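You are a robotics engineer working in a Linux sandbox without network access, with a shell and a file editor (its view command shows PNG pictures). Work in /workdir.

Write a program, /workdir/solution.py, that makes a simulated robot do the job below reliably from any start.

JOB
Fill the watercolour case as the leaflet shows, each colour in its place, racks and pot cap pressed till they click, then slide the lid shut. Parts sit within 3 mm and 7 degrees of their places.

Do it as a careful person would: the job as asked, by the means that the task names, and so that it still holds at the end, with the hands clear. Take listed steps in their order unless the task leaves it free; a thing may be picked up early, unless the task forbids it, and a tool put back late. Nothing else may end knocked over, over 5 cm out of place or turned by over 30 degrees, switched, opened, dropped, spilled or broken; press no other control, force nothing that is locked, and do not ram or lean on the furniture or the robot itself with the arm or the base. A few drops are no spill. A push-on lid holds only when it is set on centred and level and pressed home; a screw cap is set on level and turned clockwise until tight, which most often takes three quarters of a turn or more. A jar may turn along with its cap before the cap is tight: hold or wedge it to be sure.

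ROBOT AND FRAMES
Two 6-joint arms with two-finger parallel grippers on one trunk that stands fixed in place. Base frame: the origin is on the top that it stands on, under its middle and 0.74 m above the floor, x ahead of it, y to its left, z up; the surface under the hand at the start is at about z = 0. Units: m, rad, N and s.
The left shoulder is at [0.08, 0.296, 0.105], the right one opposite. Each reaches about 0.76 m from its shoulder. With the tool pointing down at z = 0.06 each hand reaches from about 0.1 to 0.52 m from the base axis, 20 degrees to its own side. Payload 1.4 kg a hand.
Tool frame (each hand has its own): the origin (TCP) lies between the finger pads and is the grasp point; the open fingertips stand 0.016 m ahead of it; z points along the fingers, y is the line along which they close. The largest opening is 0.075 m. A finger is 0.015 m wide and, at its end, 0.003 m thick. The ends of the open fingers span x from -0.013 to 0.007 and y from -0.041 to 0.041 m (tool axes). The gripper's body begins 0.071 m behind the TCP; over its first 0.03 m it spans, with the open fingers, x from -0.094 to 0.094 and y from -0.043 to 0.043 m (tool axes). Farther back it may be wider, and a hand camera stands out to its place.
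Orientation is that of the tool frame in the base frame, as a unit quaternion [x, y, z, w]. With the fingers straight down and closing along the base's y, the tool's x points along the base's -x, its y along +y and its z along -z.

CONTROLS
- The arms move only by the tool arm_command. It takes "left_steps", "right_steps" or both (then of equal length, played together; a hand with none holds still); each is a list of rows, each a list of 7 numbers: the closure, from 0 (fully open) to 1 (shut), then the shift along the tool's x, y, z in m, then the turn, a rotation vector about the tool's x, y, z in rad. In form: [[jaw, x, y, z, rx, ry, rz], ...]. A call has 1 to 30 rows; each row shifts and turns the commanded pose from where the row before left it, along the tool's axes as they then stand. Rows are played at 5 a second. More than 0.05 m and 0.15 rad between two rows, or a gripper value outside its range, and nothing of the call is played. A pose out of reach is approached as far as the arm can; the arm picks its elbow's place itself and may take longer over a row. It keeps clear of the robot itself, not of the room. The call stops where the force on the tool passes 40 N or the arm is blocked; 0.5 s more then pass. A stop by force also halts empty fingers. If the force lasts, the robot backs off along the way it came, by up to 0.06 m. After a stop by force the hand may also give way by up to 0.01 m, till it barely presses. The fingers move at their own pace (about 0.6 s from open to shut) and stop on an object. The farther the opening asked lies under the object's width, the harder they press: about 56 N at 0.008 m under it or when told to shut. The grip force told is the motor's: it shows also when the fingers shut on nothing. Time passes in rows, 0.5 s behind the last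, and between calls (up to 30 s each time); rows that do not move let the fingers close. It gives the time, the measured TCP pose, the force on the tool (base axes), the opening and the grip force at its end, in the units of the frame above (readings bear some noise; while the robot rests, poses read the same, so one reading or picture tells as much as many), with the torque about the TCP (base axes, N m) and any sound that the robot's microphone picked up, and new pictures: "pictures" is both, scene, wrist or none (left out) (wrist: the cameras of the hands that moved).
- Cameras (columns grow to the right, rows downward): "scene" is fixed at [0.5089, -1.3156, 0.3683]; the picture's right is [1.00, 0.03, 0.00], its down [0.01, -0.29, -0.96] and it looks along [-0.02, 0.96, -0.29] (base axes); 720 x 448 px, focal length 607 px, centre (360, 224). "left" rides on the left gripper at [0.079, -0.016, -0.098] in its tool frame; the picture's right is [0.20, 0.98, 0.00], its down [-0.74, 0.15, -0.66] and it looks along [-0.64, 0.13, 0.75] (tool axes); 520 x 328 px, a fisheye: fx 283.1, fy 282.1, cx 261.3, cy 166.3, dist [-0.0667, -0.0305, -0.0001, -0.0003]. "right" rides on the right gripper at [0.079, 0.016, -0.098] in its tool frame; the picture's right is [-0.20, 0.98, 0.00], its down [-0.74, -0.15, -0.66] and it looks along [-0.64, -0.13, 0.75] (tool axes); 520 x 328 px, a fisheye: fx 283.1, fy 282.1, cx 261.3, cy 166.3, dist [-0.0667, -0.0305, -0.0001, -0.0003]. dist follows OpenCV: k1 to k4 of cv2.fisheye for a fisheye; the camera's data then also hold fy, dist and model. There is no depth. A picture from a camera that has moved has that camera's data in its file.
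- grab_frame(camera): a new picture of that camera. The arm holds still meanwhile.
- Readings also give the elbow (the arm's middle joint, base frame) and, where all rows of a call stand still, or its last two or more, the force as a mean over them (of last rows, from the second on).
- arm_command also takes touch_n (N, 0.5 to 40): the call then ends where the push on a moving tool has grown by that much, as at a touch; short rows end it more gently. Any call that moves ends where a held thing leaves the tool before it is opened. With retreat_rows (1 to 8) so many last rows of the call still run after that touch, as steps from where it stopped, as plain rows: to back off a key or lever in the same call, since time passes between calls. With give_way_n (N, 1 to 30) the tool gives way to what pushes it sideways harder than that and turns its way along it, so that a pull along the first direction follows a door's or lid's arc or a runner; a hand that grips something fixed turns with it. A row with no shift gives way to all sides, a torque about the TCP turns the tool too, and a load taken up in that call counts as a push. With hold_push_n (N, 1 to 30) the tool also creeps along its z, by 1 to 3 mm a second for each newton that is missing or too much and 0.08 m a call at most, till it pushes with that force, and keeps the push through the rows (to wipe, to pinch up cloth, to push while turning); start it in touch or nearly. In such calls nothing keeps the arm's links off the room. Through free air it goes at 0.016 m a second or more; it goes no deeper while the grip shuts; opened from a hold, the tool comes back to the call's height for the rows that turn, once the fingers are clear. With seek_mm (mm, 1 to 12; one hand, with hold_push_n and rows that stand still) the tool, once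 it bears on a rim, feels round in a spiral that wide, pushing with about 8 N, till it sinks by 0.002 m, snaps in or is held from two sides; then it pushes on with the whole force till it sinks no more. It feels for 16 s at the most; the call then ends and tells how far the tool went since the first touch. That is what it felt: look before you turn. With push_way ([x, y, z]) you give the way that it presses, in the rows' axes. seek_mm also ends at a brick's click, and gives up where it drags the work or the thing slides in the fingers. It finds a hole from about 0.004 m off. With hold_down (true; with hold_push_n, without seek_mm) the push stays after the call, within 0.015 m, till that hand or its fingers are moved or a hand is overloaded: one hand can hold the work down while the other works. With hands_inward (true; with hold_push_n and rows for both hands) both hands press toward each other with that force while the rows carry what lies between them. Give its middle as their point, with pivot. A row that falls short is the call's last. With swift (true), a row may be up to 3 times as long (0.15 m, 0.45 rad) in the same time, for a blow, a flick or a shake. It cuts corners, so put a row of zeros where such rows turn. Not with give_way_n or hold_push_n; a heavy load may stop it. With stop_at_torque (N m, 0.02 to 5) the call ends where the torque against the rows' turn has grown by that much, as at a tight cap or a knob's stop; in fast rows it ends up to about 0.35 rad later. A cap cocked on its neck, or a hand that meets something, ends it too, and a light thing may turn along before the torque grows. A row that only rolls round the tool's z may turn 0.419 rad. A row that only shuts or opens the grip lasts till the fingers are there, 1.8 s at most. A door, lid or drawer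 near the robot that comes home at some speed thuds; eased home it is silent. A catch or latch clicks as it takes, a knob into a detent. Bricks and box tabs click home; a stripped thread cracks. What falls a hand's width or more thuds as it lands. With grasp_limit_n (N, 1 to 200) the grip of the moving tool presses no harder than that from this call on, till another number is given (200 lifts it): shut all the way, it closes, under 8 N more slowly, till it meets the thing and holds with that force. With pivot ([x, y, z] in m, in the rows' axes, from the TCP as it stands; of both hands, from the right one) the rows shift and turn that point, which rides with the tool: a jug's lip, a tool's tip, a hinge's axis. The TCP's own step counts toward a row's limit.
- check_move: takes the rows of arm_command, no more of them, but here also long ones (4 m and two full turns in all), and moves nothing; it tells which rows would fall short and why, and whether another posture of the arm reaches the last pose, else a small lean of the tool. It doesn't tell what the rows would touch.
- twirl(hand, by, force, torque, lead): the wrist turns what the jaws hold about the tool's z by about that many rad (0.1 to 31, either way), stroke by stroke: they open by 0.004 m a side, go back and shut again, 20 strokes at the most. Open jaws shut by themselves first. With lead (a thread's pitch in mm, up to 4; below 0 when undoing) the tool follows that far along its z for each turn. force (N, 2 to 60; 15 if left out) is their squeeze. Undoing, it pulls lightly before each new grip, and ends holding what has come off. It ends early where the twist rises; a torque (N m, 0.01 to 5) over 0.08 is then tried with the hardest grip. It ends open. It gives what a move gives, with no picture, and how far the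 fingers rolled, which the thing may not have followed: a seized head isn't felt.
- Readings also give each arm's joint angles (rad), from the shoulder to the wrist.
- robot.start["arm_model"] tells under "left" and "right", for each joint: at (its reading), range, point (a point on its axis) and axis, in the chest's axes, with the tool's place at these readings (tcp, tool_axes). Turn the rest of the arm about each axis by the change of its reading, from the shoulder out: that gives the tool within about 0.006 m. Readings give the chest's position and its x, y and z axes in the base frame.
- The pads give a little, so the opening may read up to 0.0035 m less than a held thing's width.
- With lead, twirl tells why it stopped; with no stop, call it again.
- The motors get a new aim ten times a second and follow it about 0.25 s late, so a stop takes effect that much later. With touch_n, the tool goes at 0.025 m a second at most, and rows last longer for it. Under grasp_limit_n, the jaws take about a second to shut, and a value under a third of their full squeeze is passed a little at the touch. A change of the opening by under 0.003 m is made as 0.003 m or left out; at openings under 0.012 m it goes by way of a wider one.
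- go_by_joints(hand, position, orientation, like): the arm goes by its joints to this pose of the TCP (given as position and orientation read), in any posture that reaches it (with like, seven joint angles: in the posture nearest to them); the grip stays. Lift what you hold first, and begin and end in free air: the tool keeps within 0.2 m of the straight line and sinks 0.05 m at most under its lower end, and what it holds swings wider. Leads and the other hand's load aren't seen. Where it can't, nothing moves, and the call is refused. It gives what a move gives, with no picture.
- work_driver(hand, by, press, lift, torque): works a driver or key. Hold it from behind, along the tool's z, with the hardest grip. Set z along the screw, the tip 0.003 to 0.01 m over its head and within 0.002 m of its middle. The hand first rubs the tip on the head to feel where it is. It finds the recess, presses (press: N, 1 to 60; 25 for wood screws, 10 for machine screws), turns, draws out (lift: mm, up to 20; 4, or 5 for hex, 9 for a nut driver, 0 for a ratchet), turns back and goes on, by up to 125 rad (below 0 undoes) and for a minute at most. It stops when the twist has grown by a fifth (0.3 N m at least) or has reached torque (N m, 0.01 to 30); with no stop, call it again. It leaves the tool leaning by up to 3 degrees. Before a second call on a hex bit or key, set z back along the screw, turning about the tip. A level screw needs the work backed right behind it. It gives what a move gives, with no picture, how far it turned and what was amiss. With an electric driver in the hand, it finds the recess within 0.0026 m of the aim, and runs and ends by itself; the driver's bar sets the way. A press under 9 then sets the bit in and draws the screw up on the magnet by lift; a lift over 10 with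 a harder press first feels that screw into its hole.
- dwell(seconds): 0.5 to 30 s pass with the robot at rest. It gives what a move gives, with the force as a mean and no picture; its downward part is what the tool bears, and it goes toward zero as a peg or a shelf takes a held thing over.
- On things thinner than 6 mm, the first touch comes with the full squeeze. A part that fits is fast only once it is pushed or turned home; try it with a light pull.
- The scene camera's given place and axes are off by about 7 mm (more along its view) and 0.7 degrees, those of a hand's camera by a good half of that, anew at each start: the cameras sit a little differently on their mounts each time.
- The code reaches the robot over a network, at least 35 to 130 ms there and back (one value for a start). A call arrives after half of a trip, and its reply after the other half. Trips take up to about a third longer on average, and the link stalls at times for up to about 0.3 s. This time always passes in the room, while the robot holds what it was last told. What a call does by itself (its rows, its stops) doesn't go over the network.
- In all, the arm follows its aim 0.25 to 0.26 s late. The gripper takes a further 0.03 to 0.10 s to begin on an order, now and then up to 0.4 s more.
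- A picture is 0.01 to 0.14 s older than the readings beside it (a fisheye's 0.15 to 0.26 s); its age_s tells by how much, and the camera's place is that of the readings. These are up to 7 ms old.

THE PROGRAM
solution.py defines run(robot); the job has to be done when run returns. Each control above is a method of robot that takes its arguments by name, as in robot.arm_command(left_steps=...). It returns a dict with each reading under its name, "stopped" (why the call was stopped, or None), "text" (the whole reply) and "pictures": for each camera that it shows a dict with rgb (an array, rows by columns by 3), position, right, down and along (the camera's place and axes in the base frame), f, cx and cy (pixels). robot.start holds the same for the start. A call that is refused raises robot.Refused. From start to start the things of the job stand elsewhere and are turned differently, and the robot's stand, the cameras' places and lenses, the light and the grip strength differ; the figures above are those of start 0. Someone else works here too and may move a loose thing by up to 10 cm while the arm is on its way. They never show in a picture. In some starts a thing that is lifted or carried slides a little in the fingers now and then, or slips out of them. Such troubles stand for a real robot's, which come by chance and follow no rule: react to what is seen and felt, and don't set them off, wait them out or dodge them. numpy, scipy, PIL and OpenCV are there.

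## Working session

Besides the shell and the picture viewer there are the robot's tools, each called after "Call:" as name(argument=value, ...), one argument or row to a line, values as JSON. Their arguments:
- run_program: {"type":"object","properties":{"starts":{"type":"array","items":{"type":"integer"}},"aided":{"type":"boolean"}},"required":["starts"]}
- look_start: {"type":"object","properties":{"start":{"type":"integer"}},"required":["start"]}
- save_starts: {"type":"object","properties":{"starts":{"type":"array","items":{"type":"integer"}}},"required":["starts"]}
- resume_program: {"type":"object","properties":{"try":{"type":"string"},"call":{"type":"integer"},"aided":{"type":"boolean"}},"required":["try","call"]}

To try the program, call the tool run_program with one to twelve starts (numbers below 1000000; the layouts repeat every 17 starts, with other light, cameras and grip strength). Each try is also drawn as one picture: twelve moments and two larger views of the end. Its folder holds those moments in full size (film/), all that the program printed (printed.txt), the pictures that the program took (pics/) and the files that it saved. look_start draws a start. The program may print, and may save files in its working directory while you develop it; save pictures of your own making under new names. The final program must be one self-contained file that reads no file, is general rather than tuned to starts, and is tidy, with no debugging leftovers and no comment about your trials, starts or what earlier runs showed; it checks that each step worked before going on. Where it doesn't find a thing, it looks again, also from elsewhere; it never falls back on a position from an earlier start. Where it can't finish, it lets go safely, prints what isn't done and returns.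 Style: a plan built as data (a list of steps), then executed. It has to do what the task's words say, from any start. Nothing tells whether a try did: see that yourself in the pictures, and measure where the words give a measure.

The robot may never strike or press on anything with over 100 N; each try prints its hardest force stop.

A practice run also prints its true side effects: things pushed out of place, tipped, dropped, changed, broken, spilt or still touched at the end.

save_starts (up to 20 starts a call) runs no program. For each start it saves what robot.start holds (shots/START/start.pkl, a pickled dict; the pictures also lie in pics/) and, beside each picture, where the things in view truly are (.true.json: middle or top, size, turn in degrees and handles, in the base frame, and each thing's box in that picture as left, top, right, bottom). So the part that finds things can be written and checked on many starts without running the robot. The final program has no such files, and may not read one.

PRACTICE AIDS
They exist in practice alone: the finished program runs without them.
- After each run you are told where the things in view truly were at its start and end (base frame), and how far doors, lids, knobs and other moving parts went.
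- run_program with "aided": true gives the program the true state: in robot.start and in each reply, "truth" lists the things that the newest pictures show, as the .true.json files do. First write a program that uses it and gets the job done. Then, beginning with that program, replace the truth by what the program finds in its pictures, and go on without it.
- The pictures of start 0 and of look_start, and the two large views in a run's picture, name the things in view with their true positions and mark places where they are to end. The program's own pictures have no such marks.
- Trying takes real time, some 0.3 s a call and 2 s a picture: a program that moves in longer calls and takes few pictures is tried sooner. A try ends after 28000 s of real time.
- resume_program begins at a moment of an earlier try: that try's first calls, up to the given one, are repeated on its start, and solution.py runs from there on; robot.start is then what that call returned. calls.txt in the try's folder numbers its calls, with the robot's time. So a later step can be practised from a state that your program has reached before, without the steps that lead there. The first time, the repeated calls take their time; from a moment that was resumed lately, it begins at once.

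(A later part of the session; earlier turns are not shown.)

```bash
cd /workdir && cat src/f_parts.py && cat src/j_grasps.py
```

```text
# ---------------------------------------------------------------- the parts and how to find them

# Tones on a scale on which the table has TABLE_TONE.
TABLE_TONE = 12
PAINTS = {"yellow": (17.3, 16, 8.1), "orange": (17.1, 12.1, 7.2), "red": (14.7, 8.2, 8.4), "pink": (17.1, 13, 15),
          "purple": (11.5, 8.9, 13.2), "blue": (8, 9.8, 15.4), "teal": (7.8, 13.8, 14.5), "green": (8.6, 13.1, 8.3),
          "brown": (11.4, 9.4, 8.1), "black": (8.6, 8.5, 8.5)}
TOP_TONES = {"pan": (15.5, 15.3, 15.5), "rack": (13.9, 13.8, 14.1), "well": (13.2, 13.1, 13.2), "pot": (11.9, 12, 12.3),
             "cap": (7.5, 9.6, 13.8), "brush": (13, 8.3, 8.5)}


def unlike(tone, colour):
    """The squared distance of a tone from a colour, in units of what shade, which deepens it, and glare do to it."""
    seen, wanted = np.log(tone), np.log(colour)
    light = seen.mean(-1) - wanted.mean()
    hue = wanted - wanted.mean()
    off = seen - wanted - light[..., None]
    deeper = off @ unit(hue)
    return (((light + 0.05) / np.where(light < -0.05, 0.2, 0.14)) ** 2 + (norm(off) ** 2 - deeper ** 2) / 0.03 ** 2
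            + ((deeper + 0.6 * norm(hue) * light) / (0.025 + 0.2 * norm(hue))) ** 2)


def match_paints(parts):
    """All different paints for the loose pans whose paint was seen, and how unlike these are in all."""
    pans = [part for part in parts if part.paints and part.seat is None]
    names = [name for name in PAINTS if not any(part.colour == name for part in parts if part.seat is not None)]
    costs = np.reshape([np.minimum(unlike(pan.paints, PAINTS[name]), 60).mean() for pan in pans for name in names], (len(pans), len(names)))
    rows, columns = linear_sum_assignment(costs)
    return {pans[row]: names[column] for row, column in zip(rows, columns)}, costs[rows, columns].sum()


def upright(x, y, z):
    return (-x, -y, 0), (x, y, z)


class Kind:
    """A sort of part: its wire, its boxes in mm, the turns that leave it the same and the ways it can lie."""

    def __init__(self, name, count, wire, boxes, symmetry, turns=(), patch=None, propped=0, weight=0.0, outline=None, warmth=0):
        self.name, self.count, self.wire, self.boxes, self.symmetry = name, count, wire, boxes, symmetry
        self.patch = patch          # where its paint shows, in mm: half length, half width, height
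        self.propped = propped      # how high over the board it is laid out
        self.weight = weight        # in N, where it matters
        self.outline, self.warmth = outline, warmth     # a large thing's wire against the table, and the sign of its colour
        self.round = len(symmetry) > 2 and symmetry[1, 2, 2] == 1
        low, high = MM * np.array(boxes[0])
        self.middle, self.half = (low + high) / 2, (high - low) / 2
        self.corners = MM * np.vstack([box_corners(*box) for box in boxes])
        self.surface = np.c_[(*combinations(*(np.linspace(a, b, np.clip(int((b - a) / 0.001), 2, 45)) for a, b in zip(low, high))),)]
        self.surface = self.surface[box_distance(self.surface, low, high) > -1e-6]
        if self.round:
            self.surface = self.surface[norm(self.surface[:, :2]) <= high[0]]
        self.rim = np.vstack([ring(high[0] / MM, z, ANY) if self.round else loop(rectangle(*high[:2] / MM, z), ANY, 5)
                              for z in (low[2] / MM, high[2] / MM)])[:, :3]
        self.rests = [shift(z=-apply(turn @ pose(-self.middle), self.corners)[:, 2].min()) @ turn @ pose(-self.middle)
                      for turn in (np.eye(4), *turns)]
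        radius = self.half.min()
        centres = combinations(*(np.linspace(a + radius, b - radius, 1 + int(np.ceil((b - a - 2 * radius) / 0.03 - 1e-6)))
                                 for a, b in zip(low, high)))
        self.balls = np.c_[(*centres, np.full(len(centres[0]), radius))]

    def upper_wire(self, eye, up=UP):
        """The wire without the low edges of a tall part, which a seat may hide."""
        wire = self.wire(eye, up)
        return wire[wire[:, 2] > self.middle[2] + 0.002] if self.half[2] > 0.006 and up[2] > 0.7 else wire


HALF_TURN, ALL_ROUND = np.array([0, np.pi]), np.arange(24) * 15 * DEG
ON_SIDE, ON_END, OVER = rot_y(np.pi / 2), rot_x(np.pi / 2), rot_y(np.pi)
PAN_KIND = Kind("pan", 10, pan_wire, [upright(10, 15, 14)], rot_z(HALF_TURN), (ON_SIDE, ON_END, OVER), (6, 10, 13))
RACK_KIND = Kind("rack", 2, rack_wire, [upright(*RACK)], rot_z(HALF_TURN))
WELL_KIND = Kind("well", 2, well_wire, [upright(16, 16, 17)], rot_z(ALL_ROUND), (ON_SIDE,))
POT_KIND = Kind("pot", 1, pot_wire, [upright(19, 19, 24)], rot_z(ALL_ROUND), (ON_SIDE,))
CAP_KIND = Kind("cap", 1, cap_wire, [upright(CAP[0], *CAP)], rot_z(ALL_ROUND), (), (11, 11, 10))
BRUSH_KIND = Kind("brush", 1, brush_wire, [((-80, -4.5, -4.5), (80, 4.5, 4.5))], rot_x(ALL_ROUND), (), (35, 1, 3), 7.5)
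LID_KIND = Kind("lid", 1, lid_wire, [upright(*LID), upright(*HANDLE)], rot_z(HALF_TURN), propped=7, weight=1.8)
CASE_KIND = Kind("case", 1, case_wire, [upright(CASE_LENGTH, CASE_WIDTH, CASE_HEIGHT)], rot_z([0]), outline=case_outline, warmth=1)
BOARD_KIND = Kind("board", 2, board_wire, [upright(*BOARD_SIZE, BOARD_HEIGHT)], rot_z([0]), outline=board_outline, warmth=-1)
LARGE_KINDS, CLICKING_KINDS = (LID_KIND, CASE_KIND, BOARD_KIND), (RACK_KIND, CAP_KIND)
KINDS = (LID_KIND, RACK_KIND, BRUSH_KIND, CAP_KIND, WELL_KIND, POT_KIND, PAN_KIND)


@dataclass(eq=False)
class Part:
    kind: Kind
    T: np.ndarray
    score: float = 0.0
    tone: np.ndarray = None     # of its upper face, when it was found
    paints: list = field(default_factory=list)      # the tones that a pan's paint was seen in
    colour: str = None          # of that paint
    seat: np.ndarray = None     # its pose in the case, once it is there
    drags: int = 0              # how often it has been dragged

    @property
    def middle(self):
        return apply(self.T, self.kind.middle)

    def covers(self, other, margin=0.0):
        """Whether the middle of another thing lies within this one's outline."""
        return box_distance(apply(inv(self.T), other.middle)[:2], -self.kind.half[:2], self.kind.half[:2]) < margin

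    def overlaps(self, other):
        return any(box_distance(apply(inv(a.T), b.middle) - a.kind.middle, -a.kind.half, a.kind.half) < 0.9 * b.kind.half[:2].min()
                   for a, b in ((self, other), (other, self)))


def paint_at(view, kind, T):
    """The tone of a part's paint if it lies at T, or None where that doesn't show."""
    if kind.patch is None:
        return None
    if kind is not BRUSH_KIND and apply(inv(T), view.eye)[2] < MM * kind.patch[2] + 0.2 * norm(view.eye - T[:3, 3]):
        return None
    x, y = combinations(np.linspace(-1, 1, 5), np.linspace(-1, 1, 5))
    pixels = view.project(apply(T, MM * np.c_[x, y, 1 + 0 * x] * kind.patch))
    shown = view.sees(pixels)
    return np.median(sample(view.tone, pixels[shown]), 0) if shown.sum() > 5 else None


class Mosaic:
    """Several views merged into a plan of the edges that lie at a height over the ground."""
    STEP, WAYS = 0.0015, 12

    def __init__(self, views, ground, low, high, height):
        x, y = np.meshgrid(*(np.arange(a, b, self.STEP) for a, b in zip(low, high)))
        self.points = np.dstack([x, y, ground(np.dstack([x, y, 0 * x]), 0.01) + height])
        edges, self.seen = np.zeros(x.shape + (2,), np.float32), np.zeros(x.shape, np.float32)
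        for view in views:
            rows, columns = np.nonzero(worth(view, self.points[::8, ::8]) > 0.01)
            if len(rows) == 0:
                continue
            window = tuple(slice(max(0, 8 * i.min() - 8), 8 * i.max() + 8) for i in (rows, columns))
            weight = cv2.erode(np.float32(worth(view, self.points[window])), np.ones((3, 3)))
            plan = sample(view.tone, view.project(self.points[window]))
            gx, gy = (cv2.Sobel(plan, cv2.CV_32F, *order, scale=1 / 8) for order in ((1, 0), (0, 1)))
            tensor = np.dstack([(gx * gx - gy * gy).mean(2), 2 * (gx * gy).mean(2), (gx * gx + gy * gy).mean(2)])
            tensor = cv2.GaussianBlur(tensor, (0, 0), 0.9)
            edges[window] += tensor[..., :2] * (weight / (tensor[..., 2] + 0.16 ** 2))[..., None]
            self.seen[window] += weight
        edges /= self.seen[..., None] + 0.01
        angles = 2 * np.pi * np.arange(self.WAYS) / self.WAYS
        self.maps = [np.pad(edges @ np.float32([-np.cos(a), -np.sin(a)]), 100) for a in angles]

    def peaks(self, wire, period):
        """The level poses that best fit a wire seen from above, the best first."""
        wire = wire[np.linspace(0, len(wire) - 1, min(len(wire), 56)).astype(int)]
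        height, width = self.seen.shape
        best, turn = np.full((height, width), -1, np.float32), np.zeros((height, width))
        for yaw in np.arange(0, period + 1e-6, np.clip(0.003 / norm(wire[:, :2]).max(), 0.035, 0.17)):
            spots = np.round(apply(rot_z(yaw), wire[:, :3]) / self.STEP).astype(int) + 100
            ways = np.round((np.arctan2(wire[:, 4], wire[:, 3]) + yaw) * self.WAYS / np.pi).astype(int) % self.WAYS
            total = np.zeros((height, width), np.float32)
            for (u, v, _), way in zip(spots, ways):
                total += self.maps[way][v:v + height, u:u + width]
            turn[total > best] = yaw
            np.maximum(best, total, out=best)
        best /= len(wire)
        rows, columns = np.nonzero((best == cv2.dilate(best, np.ones((9, 9)))) & (best > 0.17))
        found = sorted(zip(best[rows, columns], rows, columns), reverse=True)[:80]
        return [pose(self.points[r, c]) @ rot_z(turn[r, c]) for _, r, c in found]


# ---------------------------------------------------------------- choosing grasps

HOVER, SPARE, CUP_WALL = 0.055, 0.014, 0.002
AWKWARD = 3.0       # a part that costs more to take is drawn nearer first
TIP = MM * np.array([[-6, 0, 16], [7, 0, 16]])      # the corners of a fingertip, in the tool frame


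@dataclass(eq=False)
class Grasp:
    T: np.ndarray       # the tool in the part's frame as it takes hold
    shut: np.ndarray    # the same once the fingers have shut and lined the part up
    opening: float
    width: float
    cost: float         # of taking the part so
    fitting: float      # the cost of leading it into its seat so
    by_rim: bool = False


def across(centre, lever, width, swings, turn=np.eye(4), most=30, skews=(0,), cost=0.0, floor=-np.inf):
    """Grasps that close along the y axis of turn, swung about it from straight down and skewed; in mm and degrees."""
    poses = turn @ rot_y(np.multiply(swings, DEG)) @ DOWN
    poses[:, :3, 3] = MM * (centre - poses[:, :3, 2] * lever)
    grasps = []
    for T, swing in zip(poses @ pose(-PAD), swings):
        T[2, 3] += max(0, MM * floor - apply(T, TIP)[:, 2].min())
        for skew in skews if abs(swing) < 55 else (0,):
            askew = pose(MM * np.array(centre)) @ rot_z(skew * DEG) @ pose(-MM * np.array(centre))
            grasps.append(Grasp(askew @ T, T, MM * (width + 0.2 * abs(skew)) + SPARE, MM * width,
                                cost + abs(skew) / 20, (swing / 15) ** 2 if abs(swing) <= most else np.inf))
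    return grasps


def astride(kind, back, height, tilt, gap, end):
    """The tool in a cup's frame, tilted from straight down, with one fingertip so far back from its wall and the other a gap away."""
    return shift(0, -kind.half[0] - back, height) @ rot_x(tilt) @ shift(0, gap / 2, 0.016) @ rot_z(end) @ DOWN @ shift(-PAD[0])


def by_the_rim(kind):
    """Slanting grasps of a cup's near wall, for one that is too far away to be taken across."""
    tall = 2 * kind.half[2]
    return [Grasp(astride(kind, 0.005, 0.008, tilt, opening, end), astride(kind, 0, tall - 0.006, 0, CUP_WALL, end), opening, CUP_WALL,
                  AWKWARD, np.inf, True)
            for tilt, end in zip(*combinations(np.arange(36, 80, 4) * DEG, HALF_TURN)) for opening in [tall / np.sin(tilt) + 0.004]]


ROUND_ABOUT, FROM_ABOVE, ASKEW = np.arange(-180, 180, 7.5), np.arange(-52.5, 53, 7.5), (0, -12, 12)
GRASPS = {
    "pan": across((0, 0, 7), (5, 9, 4), 30, ROUND_ABOUT, skews=ASKEW) + across((0, 0, 7), (5, 9, 2), 20, ROUND_ABOUT, rot_z(np.pi / 2), -1),
    "rack": across((0, 0, 5), (0, 0, 2.5), 37, FROM_ABOVE, skews=ASKEW, floor=1.5),
    "well": across((0, 0, 8.5), (0, 0, 5), 32, ROUND_ABOUT) + by_the_rim(WELL_KIND),
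    "pot": across((0, 0, 12), (0, 0, 6), 38, ROUND_ABOUT) + by_the_rim(POT_KIND),
    "cap": across((0, 0, 4.5), (0, 0, 1), 43, FROM_ABOVE, floor=1.2),
    "brush": [grasp for end in HALF_TURN for x in (0, -25, 25, -70)
              for grasp in across((x, 0, 0), (0, 0, 0), 9, FROM_ABOVE, rot_z(end), 30 if abs(x) < 30 else -1, cost=abs(x) / 50, floor=-3.7)],
    "lid": across((0, 0, 12), (0, 0, 1), 14, FROM_ABOVE, most=23, skews=ASKEW, floor=6),
    "case": [grasp for end in HALF_TURN
             for centre, width, yaw in [((x, y, 37), 10, 0) for x in (-90, -45, 0, 45, 90) for y in (70, -70)] + [((-124, 0, 37), 8, np.pi / 2)]
             for grasp in across(centre, (0, 0, 0), width, (0, -15, 15, -30, 30), rot_z(yaw + end), cost=abs(centre[0]) / 100)],
    "board": [grasp for end in HALF_TURN for y in (55, -48)
              for grasp in across((-48, y, 11), (0, 0, 0), 18, FROM_ABOVE, rot_z(np.pi / 2 + end), floor=7.5)],
}


def hover(T, height=HOVER):
    """The pose that a tool pose is approached from."""
    return pose(height * unit(UP - T[..., :3, 2])) @ T


def tool_costs(room, arm, tools, opening, boxes, leeway=0.02):
    """How awkward it is to bring the tool to each pose from its hover; infinite where that can't be done."""
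    q = inverse(arm.root, np.array([tools, hover(tools, 0.012), hover(tools)]))
    slack, tilt = arm.slack(q).min(0), tilt_of(tools @ DOWN)
    costs, able = np.full(slack.shape, np.inf), (slack > leeway) & (tilt < 65 * DEG)
    if able.any():
        q = q[:, able]
        gaps = room.clearance(arm, q, opening, None, boxes, planning=True)
        gaps[0] += 0.002
        costs[able] = (np.where(gaps.min(0) > 0.002, ramp(gaps.min(0), 0.006, 0.002) + 2 * ramp(gaps[1:].min(0), 0.006, 0.002), np.inf)
                       + 3 * ramp(arm.self_gap(q[0], opening), 0.014, 0.003) + 1.5 * ramp((q - arm.bend(q))[0, :, 2], 0.65, 0.35)
                       + 0.03 * np.abs(q[0, :, 4:]) @ (3, 1))
    for T in room.mishaps:
        costs += 1.5 * ramp(norm(tools[..., :3, 3] - T[:3, 3]), 0.12, 0.07) * ramp(norm(norm(tools[..., :3, :3] - T[:3, :3])), 0.6, 0.15)
    return costs + (tilt / (45 * DEG)) ** 2 + 0.6 * ramp(slack, 0.25, 0.02)


def grasp_costs(room, arm, grasps, poses, boxes, taking, seating):
    """How awkward each grasp of a part is at each of its poses."""
    openings = np.array([grasp.opening - 0.004 * seating for grasp in grasps])
    tools = poses @ np.array([grasp.T if taking else grasp.shut for grasp in grasps])[:, None]
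    costs = np.zeros(tools.shape[:2]) + np.array([[grasp.cost if taking else 0] for grasp in grasps])
    for opening in np.unique(openings):
        costs[openings == opening] += tool_costs(room, arm, tools[openings == opening], opening, boxes, 0.14 if seating else 0.02)
    return costs


def uneven(room, kind, poses):
    """Whether a part at each pose would lie on or by the edge of a board."""
    rim = kind.rim[::4]
    return np.ptp(room.ground(apply(poses, rim + 0.008 * unit(rim * (1, 1, 0)))), axis=-1) > 0


def free_places(room, part, arms):
    """A few level poses on even ground, clear of other things, that the arms reach with ease."""
    kind, points = part.kind, bench_points(room)
    points[:, 2] = room.ground(points)
    boxes = [(T, np.subtract(low, high[2] / 2), np.add(high, high[2] / 2)) for T, low, high in room.boxes([part]) if high[2] > BOARD_HEIGHT]
    reaches = np.array([norm(points[:, :2] - arm.root[:2]) for arm in arms])
    places = []
    for arm, reach in zip(arms, reaches):
        for yaw in [0] if kind.round else np.arange(0, (2 if kind is BRUSH_KIND else 1) * np.pi, np.pi / 4):
            poses = pose(points) @ rot_z(heading(points - arm.root) + yaw)
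            gaps = room.plan_gap(poses, kind.rim, boxes)
            costs = np.where(gaps > 0.008, 3 * ramp(gaps, 0.04, 0.005), np.inf) + 3 * uneven(room, kind, poses)
            for off in (reach - 0.3, reach - 0.41, reach - 0.52, np.abs(reaches - 0.33).max(0)):
                best = (costs + 8 * np.abs(off) + norm(points - part.middle)).argmin()
                places += [poses[best]] * bool(np.isfinite(costs[best]))
                costs = costs + ramp(norm(points - points[best]), 0.1, 0.03)
    return places


@dataclass
class Move:
    arm: Arm
    grasp: Grasp
    start: np.ndarray       # of the part's equal poses at either end, those that the grasp goes with
    end: np.ndarray
    cost: float = 0.0       # of taking the part
    last: bool = False      # whether it ends in the seat


def leaning(kind, T, place, degrees):
    """A part at rest at T, and the same tipped onto its edges by so much, about the axes of a level place."""
    middle = apply(T, kind.middle)
    poses = pose(middle) @ rot(degrees * DEG * np.vstack([0 * UP, place[:3, :2].T, -place[:3, :2].T])) @ pose(-middle) @ T
    lows = apply(poses, kind.rim)[..., 2].min(-1)
    return pose(np.outer(lows[0] - lows, UP)) @ poses


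def first_move(room, arms, part, seat, fitters=()):
    """The first of the easiest moves, with regrasps where needed, by which one of the fitters seats a part.

    Without a seat the part is to stand upright anywhere. None if there are no such moves.
    """
    kind, holder = part.kind, next((arm for arm in arms if arm.held is part), None)
    grasps = GRASPS[kind.name] + ([replace(holder.grasp, shut=inv(holder.hold), cost=np.inf, fitting=np.inf)] if holder else [])
    toppled = len(kind.rests) > 1 and bool(holder or part.T[2, 2] < 0.7)

    def options(poses, taking, skip=(), seating=False):
        """By arm and grasp, the least cost at some poses, of which the first is preferred, and the equal pose that has it."""
        poses = (np.reshape(poses, (-1, 1, 4, 4)) @ kind.symmetry).reshape(-1, 4, 4)
        costs = np.array([grasp_costs(room, arm, grasps, poses, room.boxes([part, *skip]), taking, seating) for arm in arms])
        costs[..., len(kind.symmetry):] += 1
        if seating:
            tools = poses @ np.array([grasp.shut for grasp in grasps])[:, None]
            eyes = np.array([apply(tools, arm.mount[:3, 3]) for arm in arms]).reshape(-1, 3)
            costs += 0.7 * room.behind_walls(eyes, apply(poses[0], 2 * kind.middle)).reshape(costs.shape)
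        return [costs.min(-1), poses[costs.argmin(-1)]]

    def stop(place, rest, lean):
        """The options for setting the part down on a place and for taking it again."""
        T = room.settled(kind, place @ rest)
        return options(leaning(kind, T, place, lean) if toppled else T, False), options(T, True)

    def price(a, b):
        return 1.5 + (a[0] + b[0]).min()

    here, goals = options(part.T, True), []
    if holder:
        here[0] = np.where([[arm is holder and grasp is grasps[-1] for grasp in grasps] for arm in arms], 0, np.inf)
    if seat is not None:
        beneath = [other for other in room.parts if other.seat is not None and other.kind in (RACK_KIND, POT_KIND)
                   and norm((other.T - seat)[:2, 3]) < other.kind.half.max()]
        goals = [options(seat, False, beneath, True)]
        goals[0][0] = 2 * goals[0][0] + [[grasp.fitting if arm in fitters else np.inf for grasp in grasps] for arm in arms]
    ways = [(price(here, goal), goal) for goal in goals]
    if np.isfinite(here[0]).any() and min([cost for cost, _ in ways], default=np.inf) > 3.5:
        places = free_places(room, part, arms)
        stops = [stop(place, kind.rests[0], 28) for place in places]
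        onward = [(min((price(up, goal) for goal in goals), default=0), down) for down, up in stops]
        ways += [(price(here, down) + cost, down) for cost, down in onward]
        if not any(np.isfinite(cost) for cost, _ in ways):
            stops += [stop(place @ rot_z(end), rest, 20) for place in places for end in HALF_TURN for rest in kind.rests[1:3] * toppled]
            ways += [(price(here, down) + min(price(up, stand) + cost for cost, stand in onward), down) for down, up in stops]
    cost, there = min(ways, key=lambda way: way[0], default=(np.inf, None))
    if not np.isfinite(cost):
        return None
    best = np.unravel_index((here[0] + there[0]).argmin(), here[0].shape)
    return Move(arms[best[0]], grasps[best[1]], here[1][best], there[1][best], here[0][best], any(there is goal for goal in goals))


def farthest_move(room, arms, part, path):
    """The move that slides a thing farthest along a path of poses, and the poses that it takes it through."""
    grasps, options = [grasp for grasp in GRASPS[part.kind.name] if np.array_equal(grasp.T, grasp.shut)], []
    for arm in arms:
        for poses in path @ part.kind.symmetry[:, None]:
            tools = poses[:, None] @ np.array([grasp.T for grasp in grasps])
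            costs = tool_costs(room, arm, tools[0], grasps[0].opening, room.boxes([part]))
            able = np.isfinite(tool_costs(room, arm, tools, grasps[0].opening, []))
            for grasp, cost, count, T in zip(grasps, costs, np.cumprod(able, 0).sum(0), tools[0]):
                options.append((cost + grasp.cost + 3 * norm(T[:3, 3] - arm.root) - count, arm, grasp, poses[:count]))
    cost, arm, grasp, poses = min(options, key=lambda option: option[0])
    if not np.isfinite(cost) or len(poses) < 2:
        raise Trouble(f"the {part.kind.name} is out of reach")
    return Move(arm, grasp, poses[0], poses[-1]), poses
```

```bash
cd /workdir && grep -n "def \|^class " src/b_vision.py src/c_scene.py && sed -n 1,110p src/b_vision.py; cat dev.py x20.py
```

```text
src/b_vision.py:3:class View:
src/b_vision.py:6:    def __init__(self, picture):
src/b_vision.py:22:    def eye(self):
src/b_vision.py:26:    def tone(self):
src/b_vision.py:33:    def balance(self, gain):
src/b_vision.py:36:    def project(self, points):
src/b_vision.py:46:    def sees(self, pixels, blocked=None):
src/b_vision.py:53:    def cover(self, hulls, margin=2):
src/b_vision.py:64:    def without(self, hulls):
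src/b_vision.py:70:    def cover_balls(self, balls):
src/b_vision.py:80:def sample(image, pixels, how=cv2.INTER_LINEAR):
src/b_vision.py:86:def warmth(tone):
src/b_vision.py:91:def likeness(tone, colour):
src/b_vision.py:105:def edge(a, b, look=ANY, step=4.0):
src/b_vision.py:113:def loop(corners, look, step=4.0):
src/b_vision.py:117:def rectangle(half_x, half_y, z, x=0.0, y=0.0):
src/b_vision.py:121:def ring(radius, z, look, x=0.0, y=0.0, count=32):
src/b_vision.py:126:def facing(wire, eye, slant=0.0):
src/b_vision.py:131:def silhouette(half_x, half_y, low, high, eye, look, step):
src/b_vision.py:138:def behind(points, eye, boxes):
src/b_vision.py:149:def box_corners(low, high):
src/b_vision.py:169:def case_outline(eye, up=UP):
src/b_vision.py:176:def case_edges():
src/b_vision.py:192:def case_wire(eye, up=UP):
src/b_vision.py:201:def board_outline(eye, up=UP):
src/b_vision.py:205:def board_wire(eye, up=UP):
src/b_vision.py:211:def leaflet_corners():
src/b_vision.py:216:def leaflet_wire(eye, up=UP):
src/b_vision.py:223:def pan_wire(eye, up=UP):
src/b_vision.py:253:def rack_top():
src/b_vision.py:261:def rack_wire(eye, up=UP):
src/b_vision.py:269:def cylinder_wire(radius, height, eye, top, bottom=ANY):
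src/b_vision.py:286:def well_wire(eye, up=UP):
src/b_vision.py:291:def pot_wire(eye, up=UP):
src/b_vision.py:295:def cap_wire(eye, up=UP):
src/b_vision.py:302:def brush_wire(eye, up=UP):
src/b_vision.py:318:def lid_wire(eye, up=UP):
src/b_vision.py:331:def finger_wire(gap, eye):
src/b_vision.py:340:def finger_hulls(gap):
src/b_vision.py:352:class Fit:
src/b_vision.py:359:def edge_strength(view, pixels, normals, looks, reach, blocked, paint):
src/b_vision.py:397:def fit(view, wire_of, T, spread, reaches=(8, 5, 3, 2), paint=None, blocked=None, hidden=None, start=None):
src/c_scene.py:9:def grey_gain(rgb, usable):
src/c_scene.py:20:def worth(view, points):
src/c_scene.py:26:def best_place(score_of, T, xs, ys, degrees):
src/c_scene.py:33:def around(reach, step):
src/c_scene.py:37:def sweep(view, wire_of, T, reach, turn, size):
src/c_scene.py:45:    def contrast(poses):
src/c_scene.py:55:def quad_marks(corners):
src/c_scene.py:64:def find_bench(view):
src/c_scene.py:74:    def match(poses):
src/c_scene.py:86:def find_leaflet(views, T):
src/c_scene.py:92:    def contrast(poses):
src/c_scene.py:110:def colour_map(views, mask_of, bench, height, step):
src/c_scene.py:119:def find_box(views, bench, kind, T, reach, turn):
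src/c_scene.py:125:    def match(poses):
src/c_scene.py:134:def red_streaks(views, bench):
src/c_scene.py:136:    def red(tone):
# ---------------------------------------------------------------- pictures

class View:
    """A picture, its lens, the camera's pose T and the pixels that show nothing of use."""

    def __init__(self, picture):
        self.rgb = np.asarray(picture["rgb"])
        self.focal = np.array([picture["f"], picture.get("fy", picture["f"])])
        self.centre = np.array([picture["cx"], picture["cy"]])
        self.dist = picture.get("dist")
        axes = np.array([picture["right"], picture["down"], picture["along"]]).T
        self.T = pose(picture["position"], Rotation.from_matrix(axes).as_matrix())
        rows, columns = np.indices(self.rgb.shape[:2])
        self.off_lens = np.zeros(self.rgb.shape[:2], bool)
        if self.dist is not None:
            self.off_lens = np.hypot(columns - self.centre[0], rows - self.centre[1]) > 0.88 * self.focal[0]
        self.blocked = self.off_lens.copy()
        self.gain = np.ones(3, np.float32)
        self._tone = None

    @property
    def eye(self):
        return self.T[:3, 3]

    @property
    def tone(self):
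        """The white-balanced picture on a square-root scale, on which grain is about even."""
        if self._tone is None:
            smooth = cv2.GaussianBlur(self.rgb.astype(np.float32), (0, 0), 0.6)
            self._tone = np.sqrt(smooth * self.gain + 4)
        return self._tone

    def balance(self, gain):
        self.gain, self._tone = np.float32(gain), None

    def project(self, points):
        local = (points - self.T[:3, 3]) @ self.T[:3, :3]
        if self.dist is None:
            return local[..., :2] / np.maximum(local[..., 2:], 1e-3) * self.focal + self.centre
        radius = np.hypot(local[..., 0], local[..., 1]) + 1e-12
        angle = np.arctan2(radius, local[..., 2])
        bent = np.minimum(angle, 1.2) ** 2
        bent = angle * np.polyval([*self.dist[::-1], 1], bent)
        return local[..., :2] * (bent / radius)[..., None] * self.focal + self.centre

    def sees(self, pixels, blocked=None):
        blocked = self.blocked if blocked is None else blocked
        u, v = np.round(pixels[..., 0]).astype(int), np.round(pixels[..., 1]).astype(int)
        height, width = blocked.shape
        inside = (u > 1) & (u < width - 2) & (v > 1) & (v < height - 2)
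        return inside & ~blocked[np.clip(v, 0, height - 1), np.clip(u, 0, width - 1)]

    def cover(self, hulls, margin=2):
        """The pixels covered by convex bodies, each given by its corners."""
        mask = np.zeros(self.blocked.shape, np.uint8)
        for corners in hulls:
            points = (corners[:, None] + np.linspace(0, 1, 5)[:, None, None, None]
                      * (corners[None] - corners[:, None])).reshape(-1, 3)
            points = points[unit(points - self.eye) @ self.T[:3, 2] > 0.2]
            if len(points) > 2:
                cv2.fillConvexPoly(mask, cv2.convexHull(np.int32(self.project(points) + 0.5)), 1)
        return cv2.dilate(mask, np.ones((2 * margin + 1,) * 2, np.uint8)) > 0

    def without(self, hulls):
        """The same view with these convex bodies in the way."""
        view = copy(self)
        view._tone, view.blocked = self.tone, self.blocked | self.cover(hulls, 1)
        return view

    def cover_balls(self, balls):
        mask = np.zeros(self.blocked.shape, np.uint8)
        rays = balls[:, :3] - self.eye
        for ball, ray, pixel in zip(balls, rays, self.project(balls[:, :3])):
            if unit(ray) @ self.T[:3, 2] > 0.3:
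                radius = int(1.25 * self.focal[0] * ball[3] / norm(ray)) + 3
                cv2.circle(mask, (int(pixel[0]), int(pixel[1])), radius, 1, -1)
        return mask > 0


def sample(image, pixels, how=cv2.INTER_LINEAR):
    grid = np.float32(pixels if pixels.ndim == 3 else pixels[None])
    values = cv2.remap(image, grid[..., 0], grid[..., 1], how, borderMode=cv2.BORDER_REPLICATE)
    return values if pixels.ndim == 3 else values[0]


def warmth(tone):
    """Log of red over blue: above zero on wood, below it on the boards."""
    return 2 * np.log(tone[..., 0] / tone[..., 2])


def likeness(tone, colour):
    """From 0 to 1, how much pixels look like a colour, lit or in shadow."""
    ratio = 2 * np.log(tone / colour)
    light, vivid = ratio.mean(-1), np.std(2 * np.log(colour))
    return np.exp(-ratio.var(-1) / (2 * (0.12 + 0.35 * vivid) ** 2) - light ** 2 / (2 * (0.55 + 2.5 * vivid + 0.5 * (light < 0)) ** 2))


# ---------------------------------------------------------------- wire models
# A wire is an array of rows (point, tangent, look). Seen from outside, the face that an edge
# bounds lies to the left of its tangent, and the look tells how that face shows against the rest.

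ANY, BRIGHT, DARK, LINE, PAINTED, ON_WHITE, WARM, COOL = range(8)


def edge(a, b, look=ANY, step=4.0):
    """Samples along a straight edge given in mm."""
    a, b = np.array(a, float), np.array(b, float)
    count = max(2, int(round(norm(b - a) / step)))
    along = (np.arange(count)[:, None] + 0.5) / count
    return np.c_[MM * (a + along * (b - a)), np.tile(unit(b - a), (count, 1)), np.full(count, look)]


# ================================================================ development harness
import pickle, io, glob as _glob, traceback, time as _time
np.set_printoptions(precision=1, suppress=True, linewidth=200)
QUIET = False
class Spy:
    def __init__(s, robot, count=0):
        s.robot, s.count, s.log, s.start, s.Refused, s.views = robot, count, [], robot.start, robot.Refused, []
    def __getattr__(s, name):
        def call(**k):
            s.count += 1
            r = getattr(s.robot, name)(**k)
            s.log.append((s.count, name, {a: b for a, b in k.items() if 'steps' not in a}, {a: b for a, b in r.items() if a != 'pictures'}))
            extra = [l for l in r['text'].split('\n') if not l.startswith(('left_', 'right_', 'chest', 'clock')) and 'joints allow' not in l]
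            if name != 'grab_frame' and extra: note('  >>', ' | '.join(extra)[:300])
            return r
        return call
SPY = None
LINES = []
def note(*items):
    def show(x):
        if isinstance(x, np.ndarray) and x.shape == (6,): return '[%.1f %.1f %.1f | %.1f %.1f %.1f]' % (*(x[:3] / MM), *(x[3:] / DEG))
        return str(x)
    line = ' '.join([str(SPY.count if SPY else '')] + [show(x) for x in items])
    LINES.append(line)
    if not QUIET: print(line)
def _shared():
    out = {n: v for n, v in globals().items() if isinstance(v, (type, Kind, type(note))) and getattr(v, '__module__', None) == note.__module__}
    out['SPY'] = SPY
    return out
def dump(obj, path):
    names = {id(v): n for n, v in _shared().items() if v is not None}
    class P(pickle.Pickler):
        def persistent_id(s, o): return names.get(id(o))
    with open(path, 'wb') as f: P(f).dump(obj)
def undump(path):
    class U(pickle.Unpickler):
        def persistent_load(s, n): return globals()[n]
    with open(path, 'rb') as f: return U(f).load()
def checkpoint(w, name):
    dump((SPY.count, w), f'ck_{name}.pkl'); flush(); return name + ' %ds' % (_time.time() - T0)
T0 = _time.time()
def flush():
    open('notes.txt', 'w').write('\n'.join(LINES) + '\n')
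_look = Room.look
def _spied_look(room, arm):
    v = _look(room, arm)
    if SPY is not None and room.case is not None:
        SPY.views.append(dict(call=SPY.count, rgb=cv2.imencode('.jpg', v.rgb, [1, 97, cv2.IMWRITE_JPEG_SAMPLING_FACTOR, cv2.IMWRITE_JPEG_SAMPLING_FACTOR_444])[1], T=v.T, tool=v.tool, gap=v.gap, arm=arm.name, blocked=np.packbits(v.blocked), gain=v.gain, focal=v.focal, centre=v.centre, dist=v.dist,
                              case=room.case.T, parts=[(p.kind.name, p.T, p.colour) for p in room.parts], hold=arm.hold, held=arm.held and arm.held.kind.name))
    return v
Room.look = _spied_look
Arm.force = property(lambda arm: np.array(arm.reply[arm.name + '_contact_force']))
_follow = Arm.follow
LAGS = []
def _spied_follow(arm, path, pace=0.04, still=1, forces=(0 * UP,), **k):
    q0 = arm.q
    _follow(arm, path, pace, still, forces, **k)
    if len(path): LAGS.append(dict(call=SPY.count, arm=arm.name, q0=q0, path=np.array(path), pace=pace, still=still, force=np.array(forces[-1]), aim=arm.aim, motor=arm.motor, q=arm.q, droop=arm.droop(arm.q), z=arm.tool[2, 3], friction=arm.friction(arm.q), rub=arm.rub))
Arm.follow = _spied_follow
_final_run = run
def run(robot):
    global SPY
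    SPY = Spy(robot)
    try:
        if RESUME:
            SPY.count, w = undump(_glob.glob('/workdir/runs/%s*/ck_%s.pkl' % RESUME)[0])
        else:
            w = Worker(SPY)
        experiment(w)
    except Exception:
        print(" | ".join(l.strip() for l in traceback.format_exc(limit=-4).split("\n")[1:] if "~" not in l and "^" not in l)[-600:])
    finally:
        pickle.dump(dict(log=SPY.log, views=SPY.views, lags=LAGS), open('log.pkl', 'wb')); open('notes.txt', 'w').write('\n'.join(LINES) + '\n')
def pick(w, name, colour=None, k=0):
    return [p for p in w.room.parts if p.kind.name == name and (colour is None or p.colour == colour)][k]
def truth(name, near=None):
    """the true place of a thing in the case's frame (mm), from the latest reply that lists both"""
    L = [e[3]['truth'] for e in SPY.log if e[3].get('truth')]
    if not L: return None
    cases = [t for l in L for t in l if t['name'] == 'watercolour case']
    if not cases: return None
    C = flat(*cases[-1]['centre'][:2], cases[-1]['yaw'] * DEG)
    out = [(apply(inv(C), np.array(t['centre'])) / MM, wrap(t['yaw'] - cases[-1]['yaw'], 180), t['tilt']) for t in L[-1] if name in t['name']]
    if near is not None: out = sorted(out, key=lambda o: norm(o[0][:2] - np.array(near)[:2]))[:1]
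    return ' '.join('T(%.1f %.1f %.1f y%d t%d)' % (*(o[0] - (0 if near is None else np.array(near))), o[1], o[2]) for o in out)
RESUME = None
def experiment(w):
    global QUIET
    QUIET = True
    left = work(w)
    print("LEFT", [s.name for s in left][:3], "calls", SPY.count, "clock", w.busy.reply.get("clock"), "real %.0f" % (_time.time() - T0))
```

```bash
cd /workdir && grep -h "^[0-9]* == .*\(well\|pot\) " runs/06[0-2]*/notes.txt | awk '{print $0}' | grep -v drag | awk '{for(i=1;i<=NF;i++) if($i=="cost" && $(i+1)>2.5) print}' | head -30; sed -n 138,168p src/b_vision.py; sed -n 397,432p src/b_vision.py; cat ed.py
```

```text
715 == outer well right False cost 4.4 r 0.73 tilt 52>0 w 2 c 3.0
768 == pot right False cost 3.7 r 0.58 tilt 36>0 w 2 c 3.0
678 == pot right False cost 4.0 r 0.71 tilt 44>0 w 2 c 3.0
642 == outer well right False cost 4.6 r 0.74 tilt 56>0 w 2 c 3.0
def behind(points, eye, boxes):
    """Which points are hidden from the eye by any of the boxes (low, high; mm)."""
    way = eye - points
    way[np.abs(way) < 1e-9] = 1e-9
    hidden = np.zeros(len(points), bool)
    for low, high in boxes:
        a, b = (MM * (np.array(low) + 0.2) - points) / way, (MM * (np.array(high) - 0.2) - points) / way
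        hidden |= np.minimum(np.maximum(a, b).min(1), 1) > np.maximum(np.minimum(a, b).max(1), 0)
    return hidden


def box_corners(low, high):
    return np.array([[x, y, z] for x in (low[0], high[0]) for y in (low[1], high[1]) for z in (low[2], high[2])])


# The case in mm: x runs to its open end, y to the row of warm colours.
CASE_LENGTH, CASE_WIDTH, CASE_HEIGHT = 128, 75, 51
INNER_LENGTH, INNER_WIDTH, SILL, FLOOR, DECK, DECK_EDGE = 120, 65, 41.6, 13, 18.4, 44
GROOVE = (42.7, 47.2)
POT_SEAT, WELL_SEATS = (83, 27.8), ((64, -30.1), (102, -30.1))
RACK_SEATS = ((-41.7, 26), (-41.7, -26))
CASE_WALLS = [((-CASE_LENGTH, INNER_WIDTH, 0), (CASE_LENGTH, CASE_WIDTH, CASE_HEIGHT)),
              ((-CASE_LENGTH, -CASE_WIDTH, 0), (CASE_LENGTH, -INNER_WIDTH, CASE_HEIGHT)),
              ((-CASE_LENGTH, -CASE_WIDTH, 0), (-INNER_LENGTH, CASE_WIDTH, CASE_HEIGHT)),
              ((INNER_LENGTH, -CASE_WIDTH, 0), (CASE_LENGTH, CASE_WIDTH, SILL)),
              ((-CASE_LENGTH, -CASE_WIDTH, 0), (CASE_LENGTH, CASE_WIDTH, FLOOR)),
              ((DECK_EDGE, -CASE_WIDTH, 0), (CASE_LENGTH, CASE_WIDTH, DECK))]
BOARD_SIZE, BOARD_HEIGHT = (154, 129.5), 6
LEAFLET_WIDTH, LEAFLET_TOP = 211.5, (146, 266)


def fit(view, wire_of, T, spread, reaches=(8, 5, 3, 2), paint=None, blocked=None, hidden=None, start=None):
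    """The pose near T at which a wire lies on the picture's edges.

    spread holds the doubt in T as six deviations or as a covariance, both for a nudge.
    """
    blocked = view.blocked if blocked is None else blocked
    prior = np.diag(1 / np.square(spread)) if np.ndim(spread) == 1 else np.linalg.inv(spread)
    now = T if start is None else start
    for reach in np.repeat(reaches, 2):
        wire = wire_of(apply(inv(now), view.eye), now[2, :3])
        points = apply(now, wire[:, :3])
        pixels = view.project(points)
        shown = view.sees(pixels, blocked)
        if hidden is not None:
            shown &= ~hidden(points, view.eye)
        if shown.sum() < 6:
            return Fit(now, 0.0, 0, np.zeros((6, 6)))
        wire, points, pixels = wire[shown], points[shown], pixels[shown]
        slopes = np.stack([view.project(points + 1e-5 * e) - pixels for e in np.eye(3)], 2) / 1e-5
        tangents = unit(np.einsum("nij,nj->ni", slopes, wire[:, 3:6] @ now[:3, :3].T))
        normals = tangents[:, ::-1] * (1, -1)
        across = np.einsum("ni,nij->nj", normals, slopes)
        J = np.c_[across, np.cross(points - now[:3, 3], across)]
        offsets, strengths = edge_strength(view, pixels, normals, wire[:, 6], reach + 1, blocked, paint)
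        step, rows, moved = np.zeros(6), np.arange(len(J)), between(T, now)
        for _ in range(5):
            misses = offsets - (J @ step)[:, None]
            weights = strengths * np.exp(-0.5 * (misses / (reach / 2.5)) ** 2)
            best = weights.argmax(1)
            weight = weights[rows, best] / (0.3 + 0.1 * reach) ** 2
            info = J.T @ (J * weight[:, None])
            step = np.linalg.solve(info + prior, J.T @ (weight * offsets[rows, best]) - prior @ moved)
        now = nudge(now, step)
    return Fit(now, float(weights[rows, best].mean()), len(J), info)


def sub(path, old, new, count=1):
    path='src/'+path+'.py' if '.' not in path else path
    s=open(path).read(); assert old in s, (path, old); open(path,'w').write(s.replace(old,new,count))
def cut(path, a, b, new):
    path='src/'+path+'.py' if '.' not in path else path
    s=open(path).read(); i=s.index(a); j=s.index(b,i) if b else len(s); open(path,'w').write(s[:i]+new+s[j:])
```

```bash
cd /workdir && cat > e1.py <<'EOF'
from ed import *
# 1 hand hull
cut('a_geometry', 'FINGER_BALLS = MM', 'BODY_BALLS', '''FINGER_BALLS = MM * np.array([[x, y, z, radius] for xs, y, z, radius in (
    ((4.5, -5), 1.3, 14, 2), ((4.5, -3.5, -11.5), 2, 6, 2.5), ((4, -7, -18), 2.5, -2, 3), ((3, -11, -24.6), 3.5, -11, 4),
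    ((2, -14, -30.7), 5.5, -21, 6), ((0, -19, -37.8), 8, -32, 8), ((-3, -24, -45.3), 11, -45, 11), ((-3, -65), 12, -60, 12),
    ((-83,), 12, -66, 11)) for x in xs])
''')
# 2 reach
sub('d_arm', '''"""The angles for poses of the tool, which are leant outward about the pads where they are too far away."""''',
 '''"""The angles for poses of the tool, which are leant outward about the pads where the elbow or the wrist needs it."""''')
sub('d_arm', '''        able = (q - self.bend(q))[..., 2] > JOINT_LOW[2] + 0.06
''', '''        motor = q - self.bend(q)
        able = (motor[..., 2] > JOINT_LOW[2] + 0.06) * (1 + (motor[..., 3] < JOINT_HIGH[3] - 0.05))
''')
# 3 dragged
sub('j_slides', '''rate = norm(levers) / (norm(levers) ** 2''', '''rate = ramp(norm(levers), 0.008, 0.02) * norm(levers) / (norm(levers) ** 2''')
# 4 case_path
sub('j_slides', '''    free = gaps > min(gaps[first] - 0.002, 0.005)
''', '''    away = norm(apply(places, CASE_RIM[:1])[:, 0] - apply(places[first], CASE_RIM[0])) + norm((places - places[first])[:, :3, 3])
    free = gaps > np.minimum(gaps[first] - 0.002 + 0.05 * away, 0.005)
''')
sub('j_slides', '''lengths = 0.045 * (1 + ramp(np.minimum(gaps[a], gaps[b]), 0.02, 0))''', '''lengths = 0.045 * (1 + 2 * ramp(np.minimum(gaps[a], gaps[b]), 0.025, 0))''')
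cut('j_slides', '    nodes, corners = [goal], [goal]', None, '''    nodes, corners = [goal], [0]
    while nodes[-1] != first:
        nodes.append(before[nodes[-1]])
    for k in range(2, len(nodes)):
        short_cut = slide(places[nodes[corners[-1]]], places[nodes[k]])
        if room.plan_gap(short_cut, CASE_RIM, boxes).min() < min(gaps[nodes[corners[-1]:k + 1]].min(), 0.02) - 0.001:
            corners.append(k - 1)
    return slide(*places[[first] + [nodes[k] for k in corners[::-1]]])
''')
# 5 search
sub('b_vision', 'int(1.25 * self.focal[0] * ball[3] / norm(ray)) + 3', 'int(1.1 * self.focal[0] * ball[3] / norm(ray)) + 2')
sub('g_room', '''    def look(self, arm):
        return arm.look(np.vstack([MAST_BALLS, arm_balls(arm.root, arm.q)[0], self.other(arm).balls()]))
''', '''    def bodies(self, arm, q):
        """Balls round the parts of the robot that may stand in the way of an arm's camera."""
        return np.vstack([MAST_BALLS, arm_balls(arm.root, q)[0], self.other(arm).balls()])

    def look(self, arm):
        return arm.look(self.bodies(arm, arm.q))
''')
sub('g_room', '''        return not any(part.overlaps(other) for other in self.parts if other.kind is not LID_KIND)
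''', '''        """Whether a part could be where it seems to be, and not in another one or in a wall of the case."""
        others = [other for other in self.parts if other.kind is not LID_KIND
                  and not (part.kind is PAN_KIND and other.kind is RACK_KIND and other.seat is not None)]
        balls = placed(inv(self.case.T) @ part.T, part.kind.balls)
        depth = max((balls[:, 3] - box_distance(balls[:, :3], *MM * np.array(wall))).max() for wall in CASE_WALLS[:4])
        return depth < 0.0035 and not any(part.overlaps(other) for other in others)
''')
sub('f_parts', '''    def overlaps(self, other):
        return any(''', '''    def overlaps(self, other):
        if abs(self.middle[2] - other.middle[2]) > sum(np.abs(part.T[2, :3]) @ part.kind.half for part in (self, other)) / 2:
            return False
        return any(''')
sub('h_survey', '''    shown = []
    for arm.probe.T in forward(arm.root, choices) @ arm.mount:
        rays = arm.probe.eye - points
        shown.append(arm.probe.sees(arm.probe.project(points)) * ramp(norm(rays), 0.46, 0.38) * ramp(unit(rays)[:, 2], 0.55, 0.68))
''', '''    shown, probe = [], arm.probe
    for q in choices:
        probe.T = forward(arm.root, q) @ arm.mount
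        rays, seen = probe.eye - points, probe.sees(probe.project(points), probe.blocked | probe.cover_balls(room.bodies(arm, q)))
        if room.case is not None:
            seen &= ~room.behind_walls(points, probe.eye)
        shown.append(seen * ramp(norm(rays), 0.46, 0.38) * ramp(unit(rays)[:, 2], 0.55, 0.68))
''')
cut('h_survey', 'def bench_points(room):', '    reach = np.min', '''def bench_points(room, whole=False):
    """Points all over the part of the table where things are laid out, or over the whole of it."""
    x, y = combinations(np.arange(-0.57, 0.16, 0.03), np.arange(-0.69, 0.7, 0.03))
    usual = (x > -0.55) & (x < 0.05) & (np.abs(y) < 0.52)
    points = apply(room.bench, np.c_[x, y, 0.01 + 0 * x])[((x < -0.01) | (np.abs(y) > 0.22)) & (usual | whole)]
''')
sub('i_find', 'MM * np.array([FLOOR + 1, 21, 28])', 'MM * np.array([FLOOR + 1, 21, 28, 36])')
sub('m_plan', 'TRIES = 8', 'TRIES = 12')
EOF
python3 e1.py && python3 -c "
import numpy as np
print([x for x in np.arange(-0.54, 0.05, 0.03) if abs(x)<0.01], [x for x in np.arange(-0.57, 0.16, 0.03) if abs(x)<0.01])"; cat t52.py | head -60
```

```text
[np.float64(4.440892098500626e-16)] [np.float64(5.551115123125783e-16)]
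from t19 import *
import lib
class Sim(Worker):
    def __init__(s,room,arms): s.room,s.hands,s.arms,s.done,s.busy,s.txt=room,arms,room.arms,{},arms[0],''; s.home=room.boards[1].T; s.due=-99; s.misfits=[]
    def take(s,part,m):
        s.txt+=" %s%s%d>%d(%.1f)"%("PINCH "*m.grasp.by_rim,m.arm.name[0],tilt_of(m.start@m.grasp.T@DOWN)/DEG,tilt_of(m.end@m.grasp.shut@DOWN)/DEG,m.cost)
        m.arm.held,m.arm.hold,m.arm.grasp=part,inv(m.grasp.shut),m.grasp
    def put(s,part,m): part.T=s.room.settled(part.kind,levelled(m.end)); m.arm.held=None; s.txt+='/l%d'%(norm(between(m.end,levelled(m.end))[3:])/DEG)
    def insert(s,arm,step,equal): part=arm.held; part.seat=step.T@equal; part.T=s.room.case.T@part.seat; arm.held=None; return part
    def search(s,*a): pass
    def approach(s,*a): return True
    def drag(s,d):
        p=d.part;p.drags+=1;T=dragged(p,apply(d.tool,fingertip(d.tool)),d.way)
        s.txt+=' D%s(%d,t%d,g%.1f)'%(p.kind.name[0],norm(d.way)/MM,tilt_of(d.tool@DOWN)/DEG,d.gain)
        p.T=s.room.settled(p.kind,levelled(T))
    def slide(s,part,path,force=0):
        m,done=farthest_move(s.room,s.hands,part,path);s.txt+=' S%s(%d/%d t%d r%.2f)'%(part.kind.name[0],len(done),len(path),tilt_of(m.start@m.grasp.T@DOWN)/DEG,norm(((m.start@m.grasp.T)[:3,3]-m.arm.root)[:2]));return done[-1]
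    def spot_case(s,v): pass
    def press_home(s): return True
    def put_away(s,arm): s.put(arm.held,first_move(s.room,[arm],arm.held,None))
    def draw_back(s,a): pass
for s in map(int,sys.argv[1:]):
    room,arms=getroom(s);w=Sim(room,arms);out='';t0=time.time();room.wall=WALL
    un=[c for c in ROW if not any(p.colour==c for p in room.parts)]
    for p in room.parts:
        if p.kind is PAN_KIND: p.colour=p.colour or un.pop()
    for step in PLAN[1:-1]:
        if step.action in (Worker.click,Worker.shut): continue
        if os.environ.get('LID') and step.kind not in (None,LID_KIND): p=w.part_for(step);p.seat=step.T;p.T=room.case.T@p.seat;continue
        w.txt='';t=time.time()
        if step.kind is LID_KIND:
            l=w.part_for(step);w.txt+=' r%.2f rem%.1f'%(min(norm((l.middle-a.root)[:2]) for a in arms),remoteness(room,arms,LID_KIND,l.T))
        try: step.action(w,step)
        except Trouble as e:
            w.txt+=' X '+str(e)
            for a in arms: a.held=None
            if step.kind is not None and step.kind is not LID_KIND: p=w.part_for(step);p.seat=step.T;p.T=room.case.T@p.seat
        if len(w.txt)>34 or 'S' in w.txt or 'D' in w.txt or 'X' in w.txt or 'P' in w.txt: out+='\n   %s %.0fs:%s'%(step.name,time.time()-t,w.txt)
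        if step.name=='lid': out+=' e%.1f'%min(entry_costs(a,room.case.T) for a in arms)
    print(s,'%.0fs'%(time.time()-t0),out,flush=True)
```

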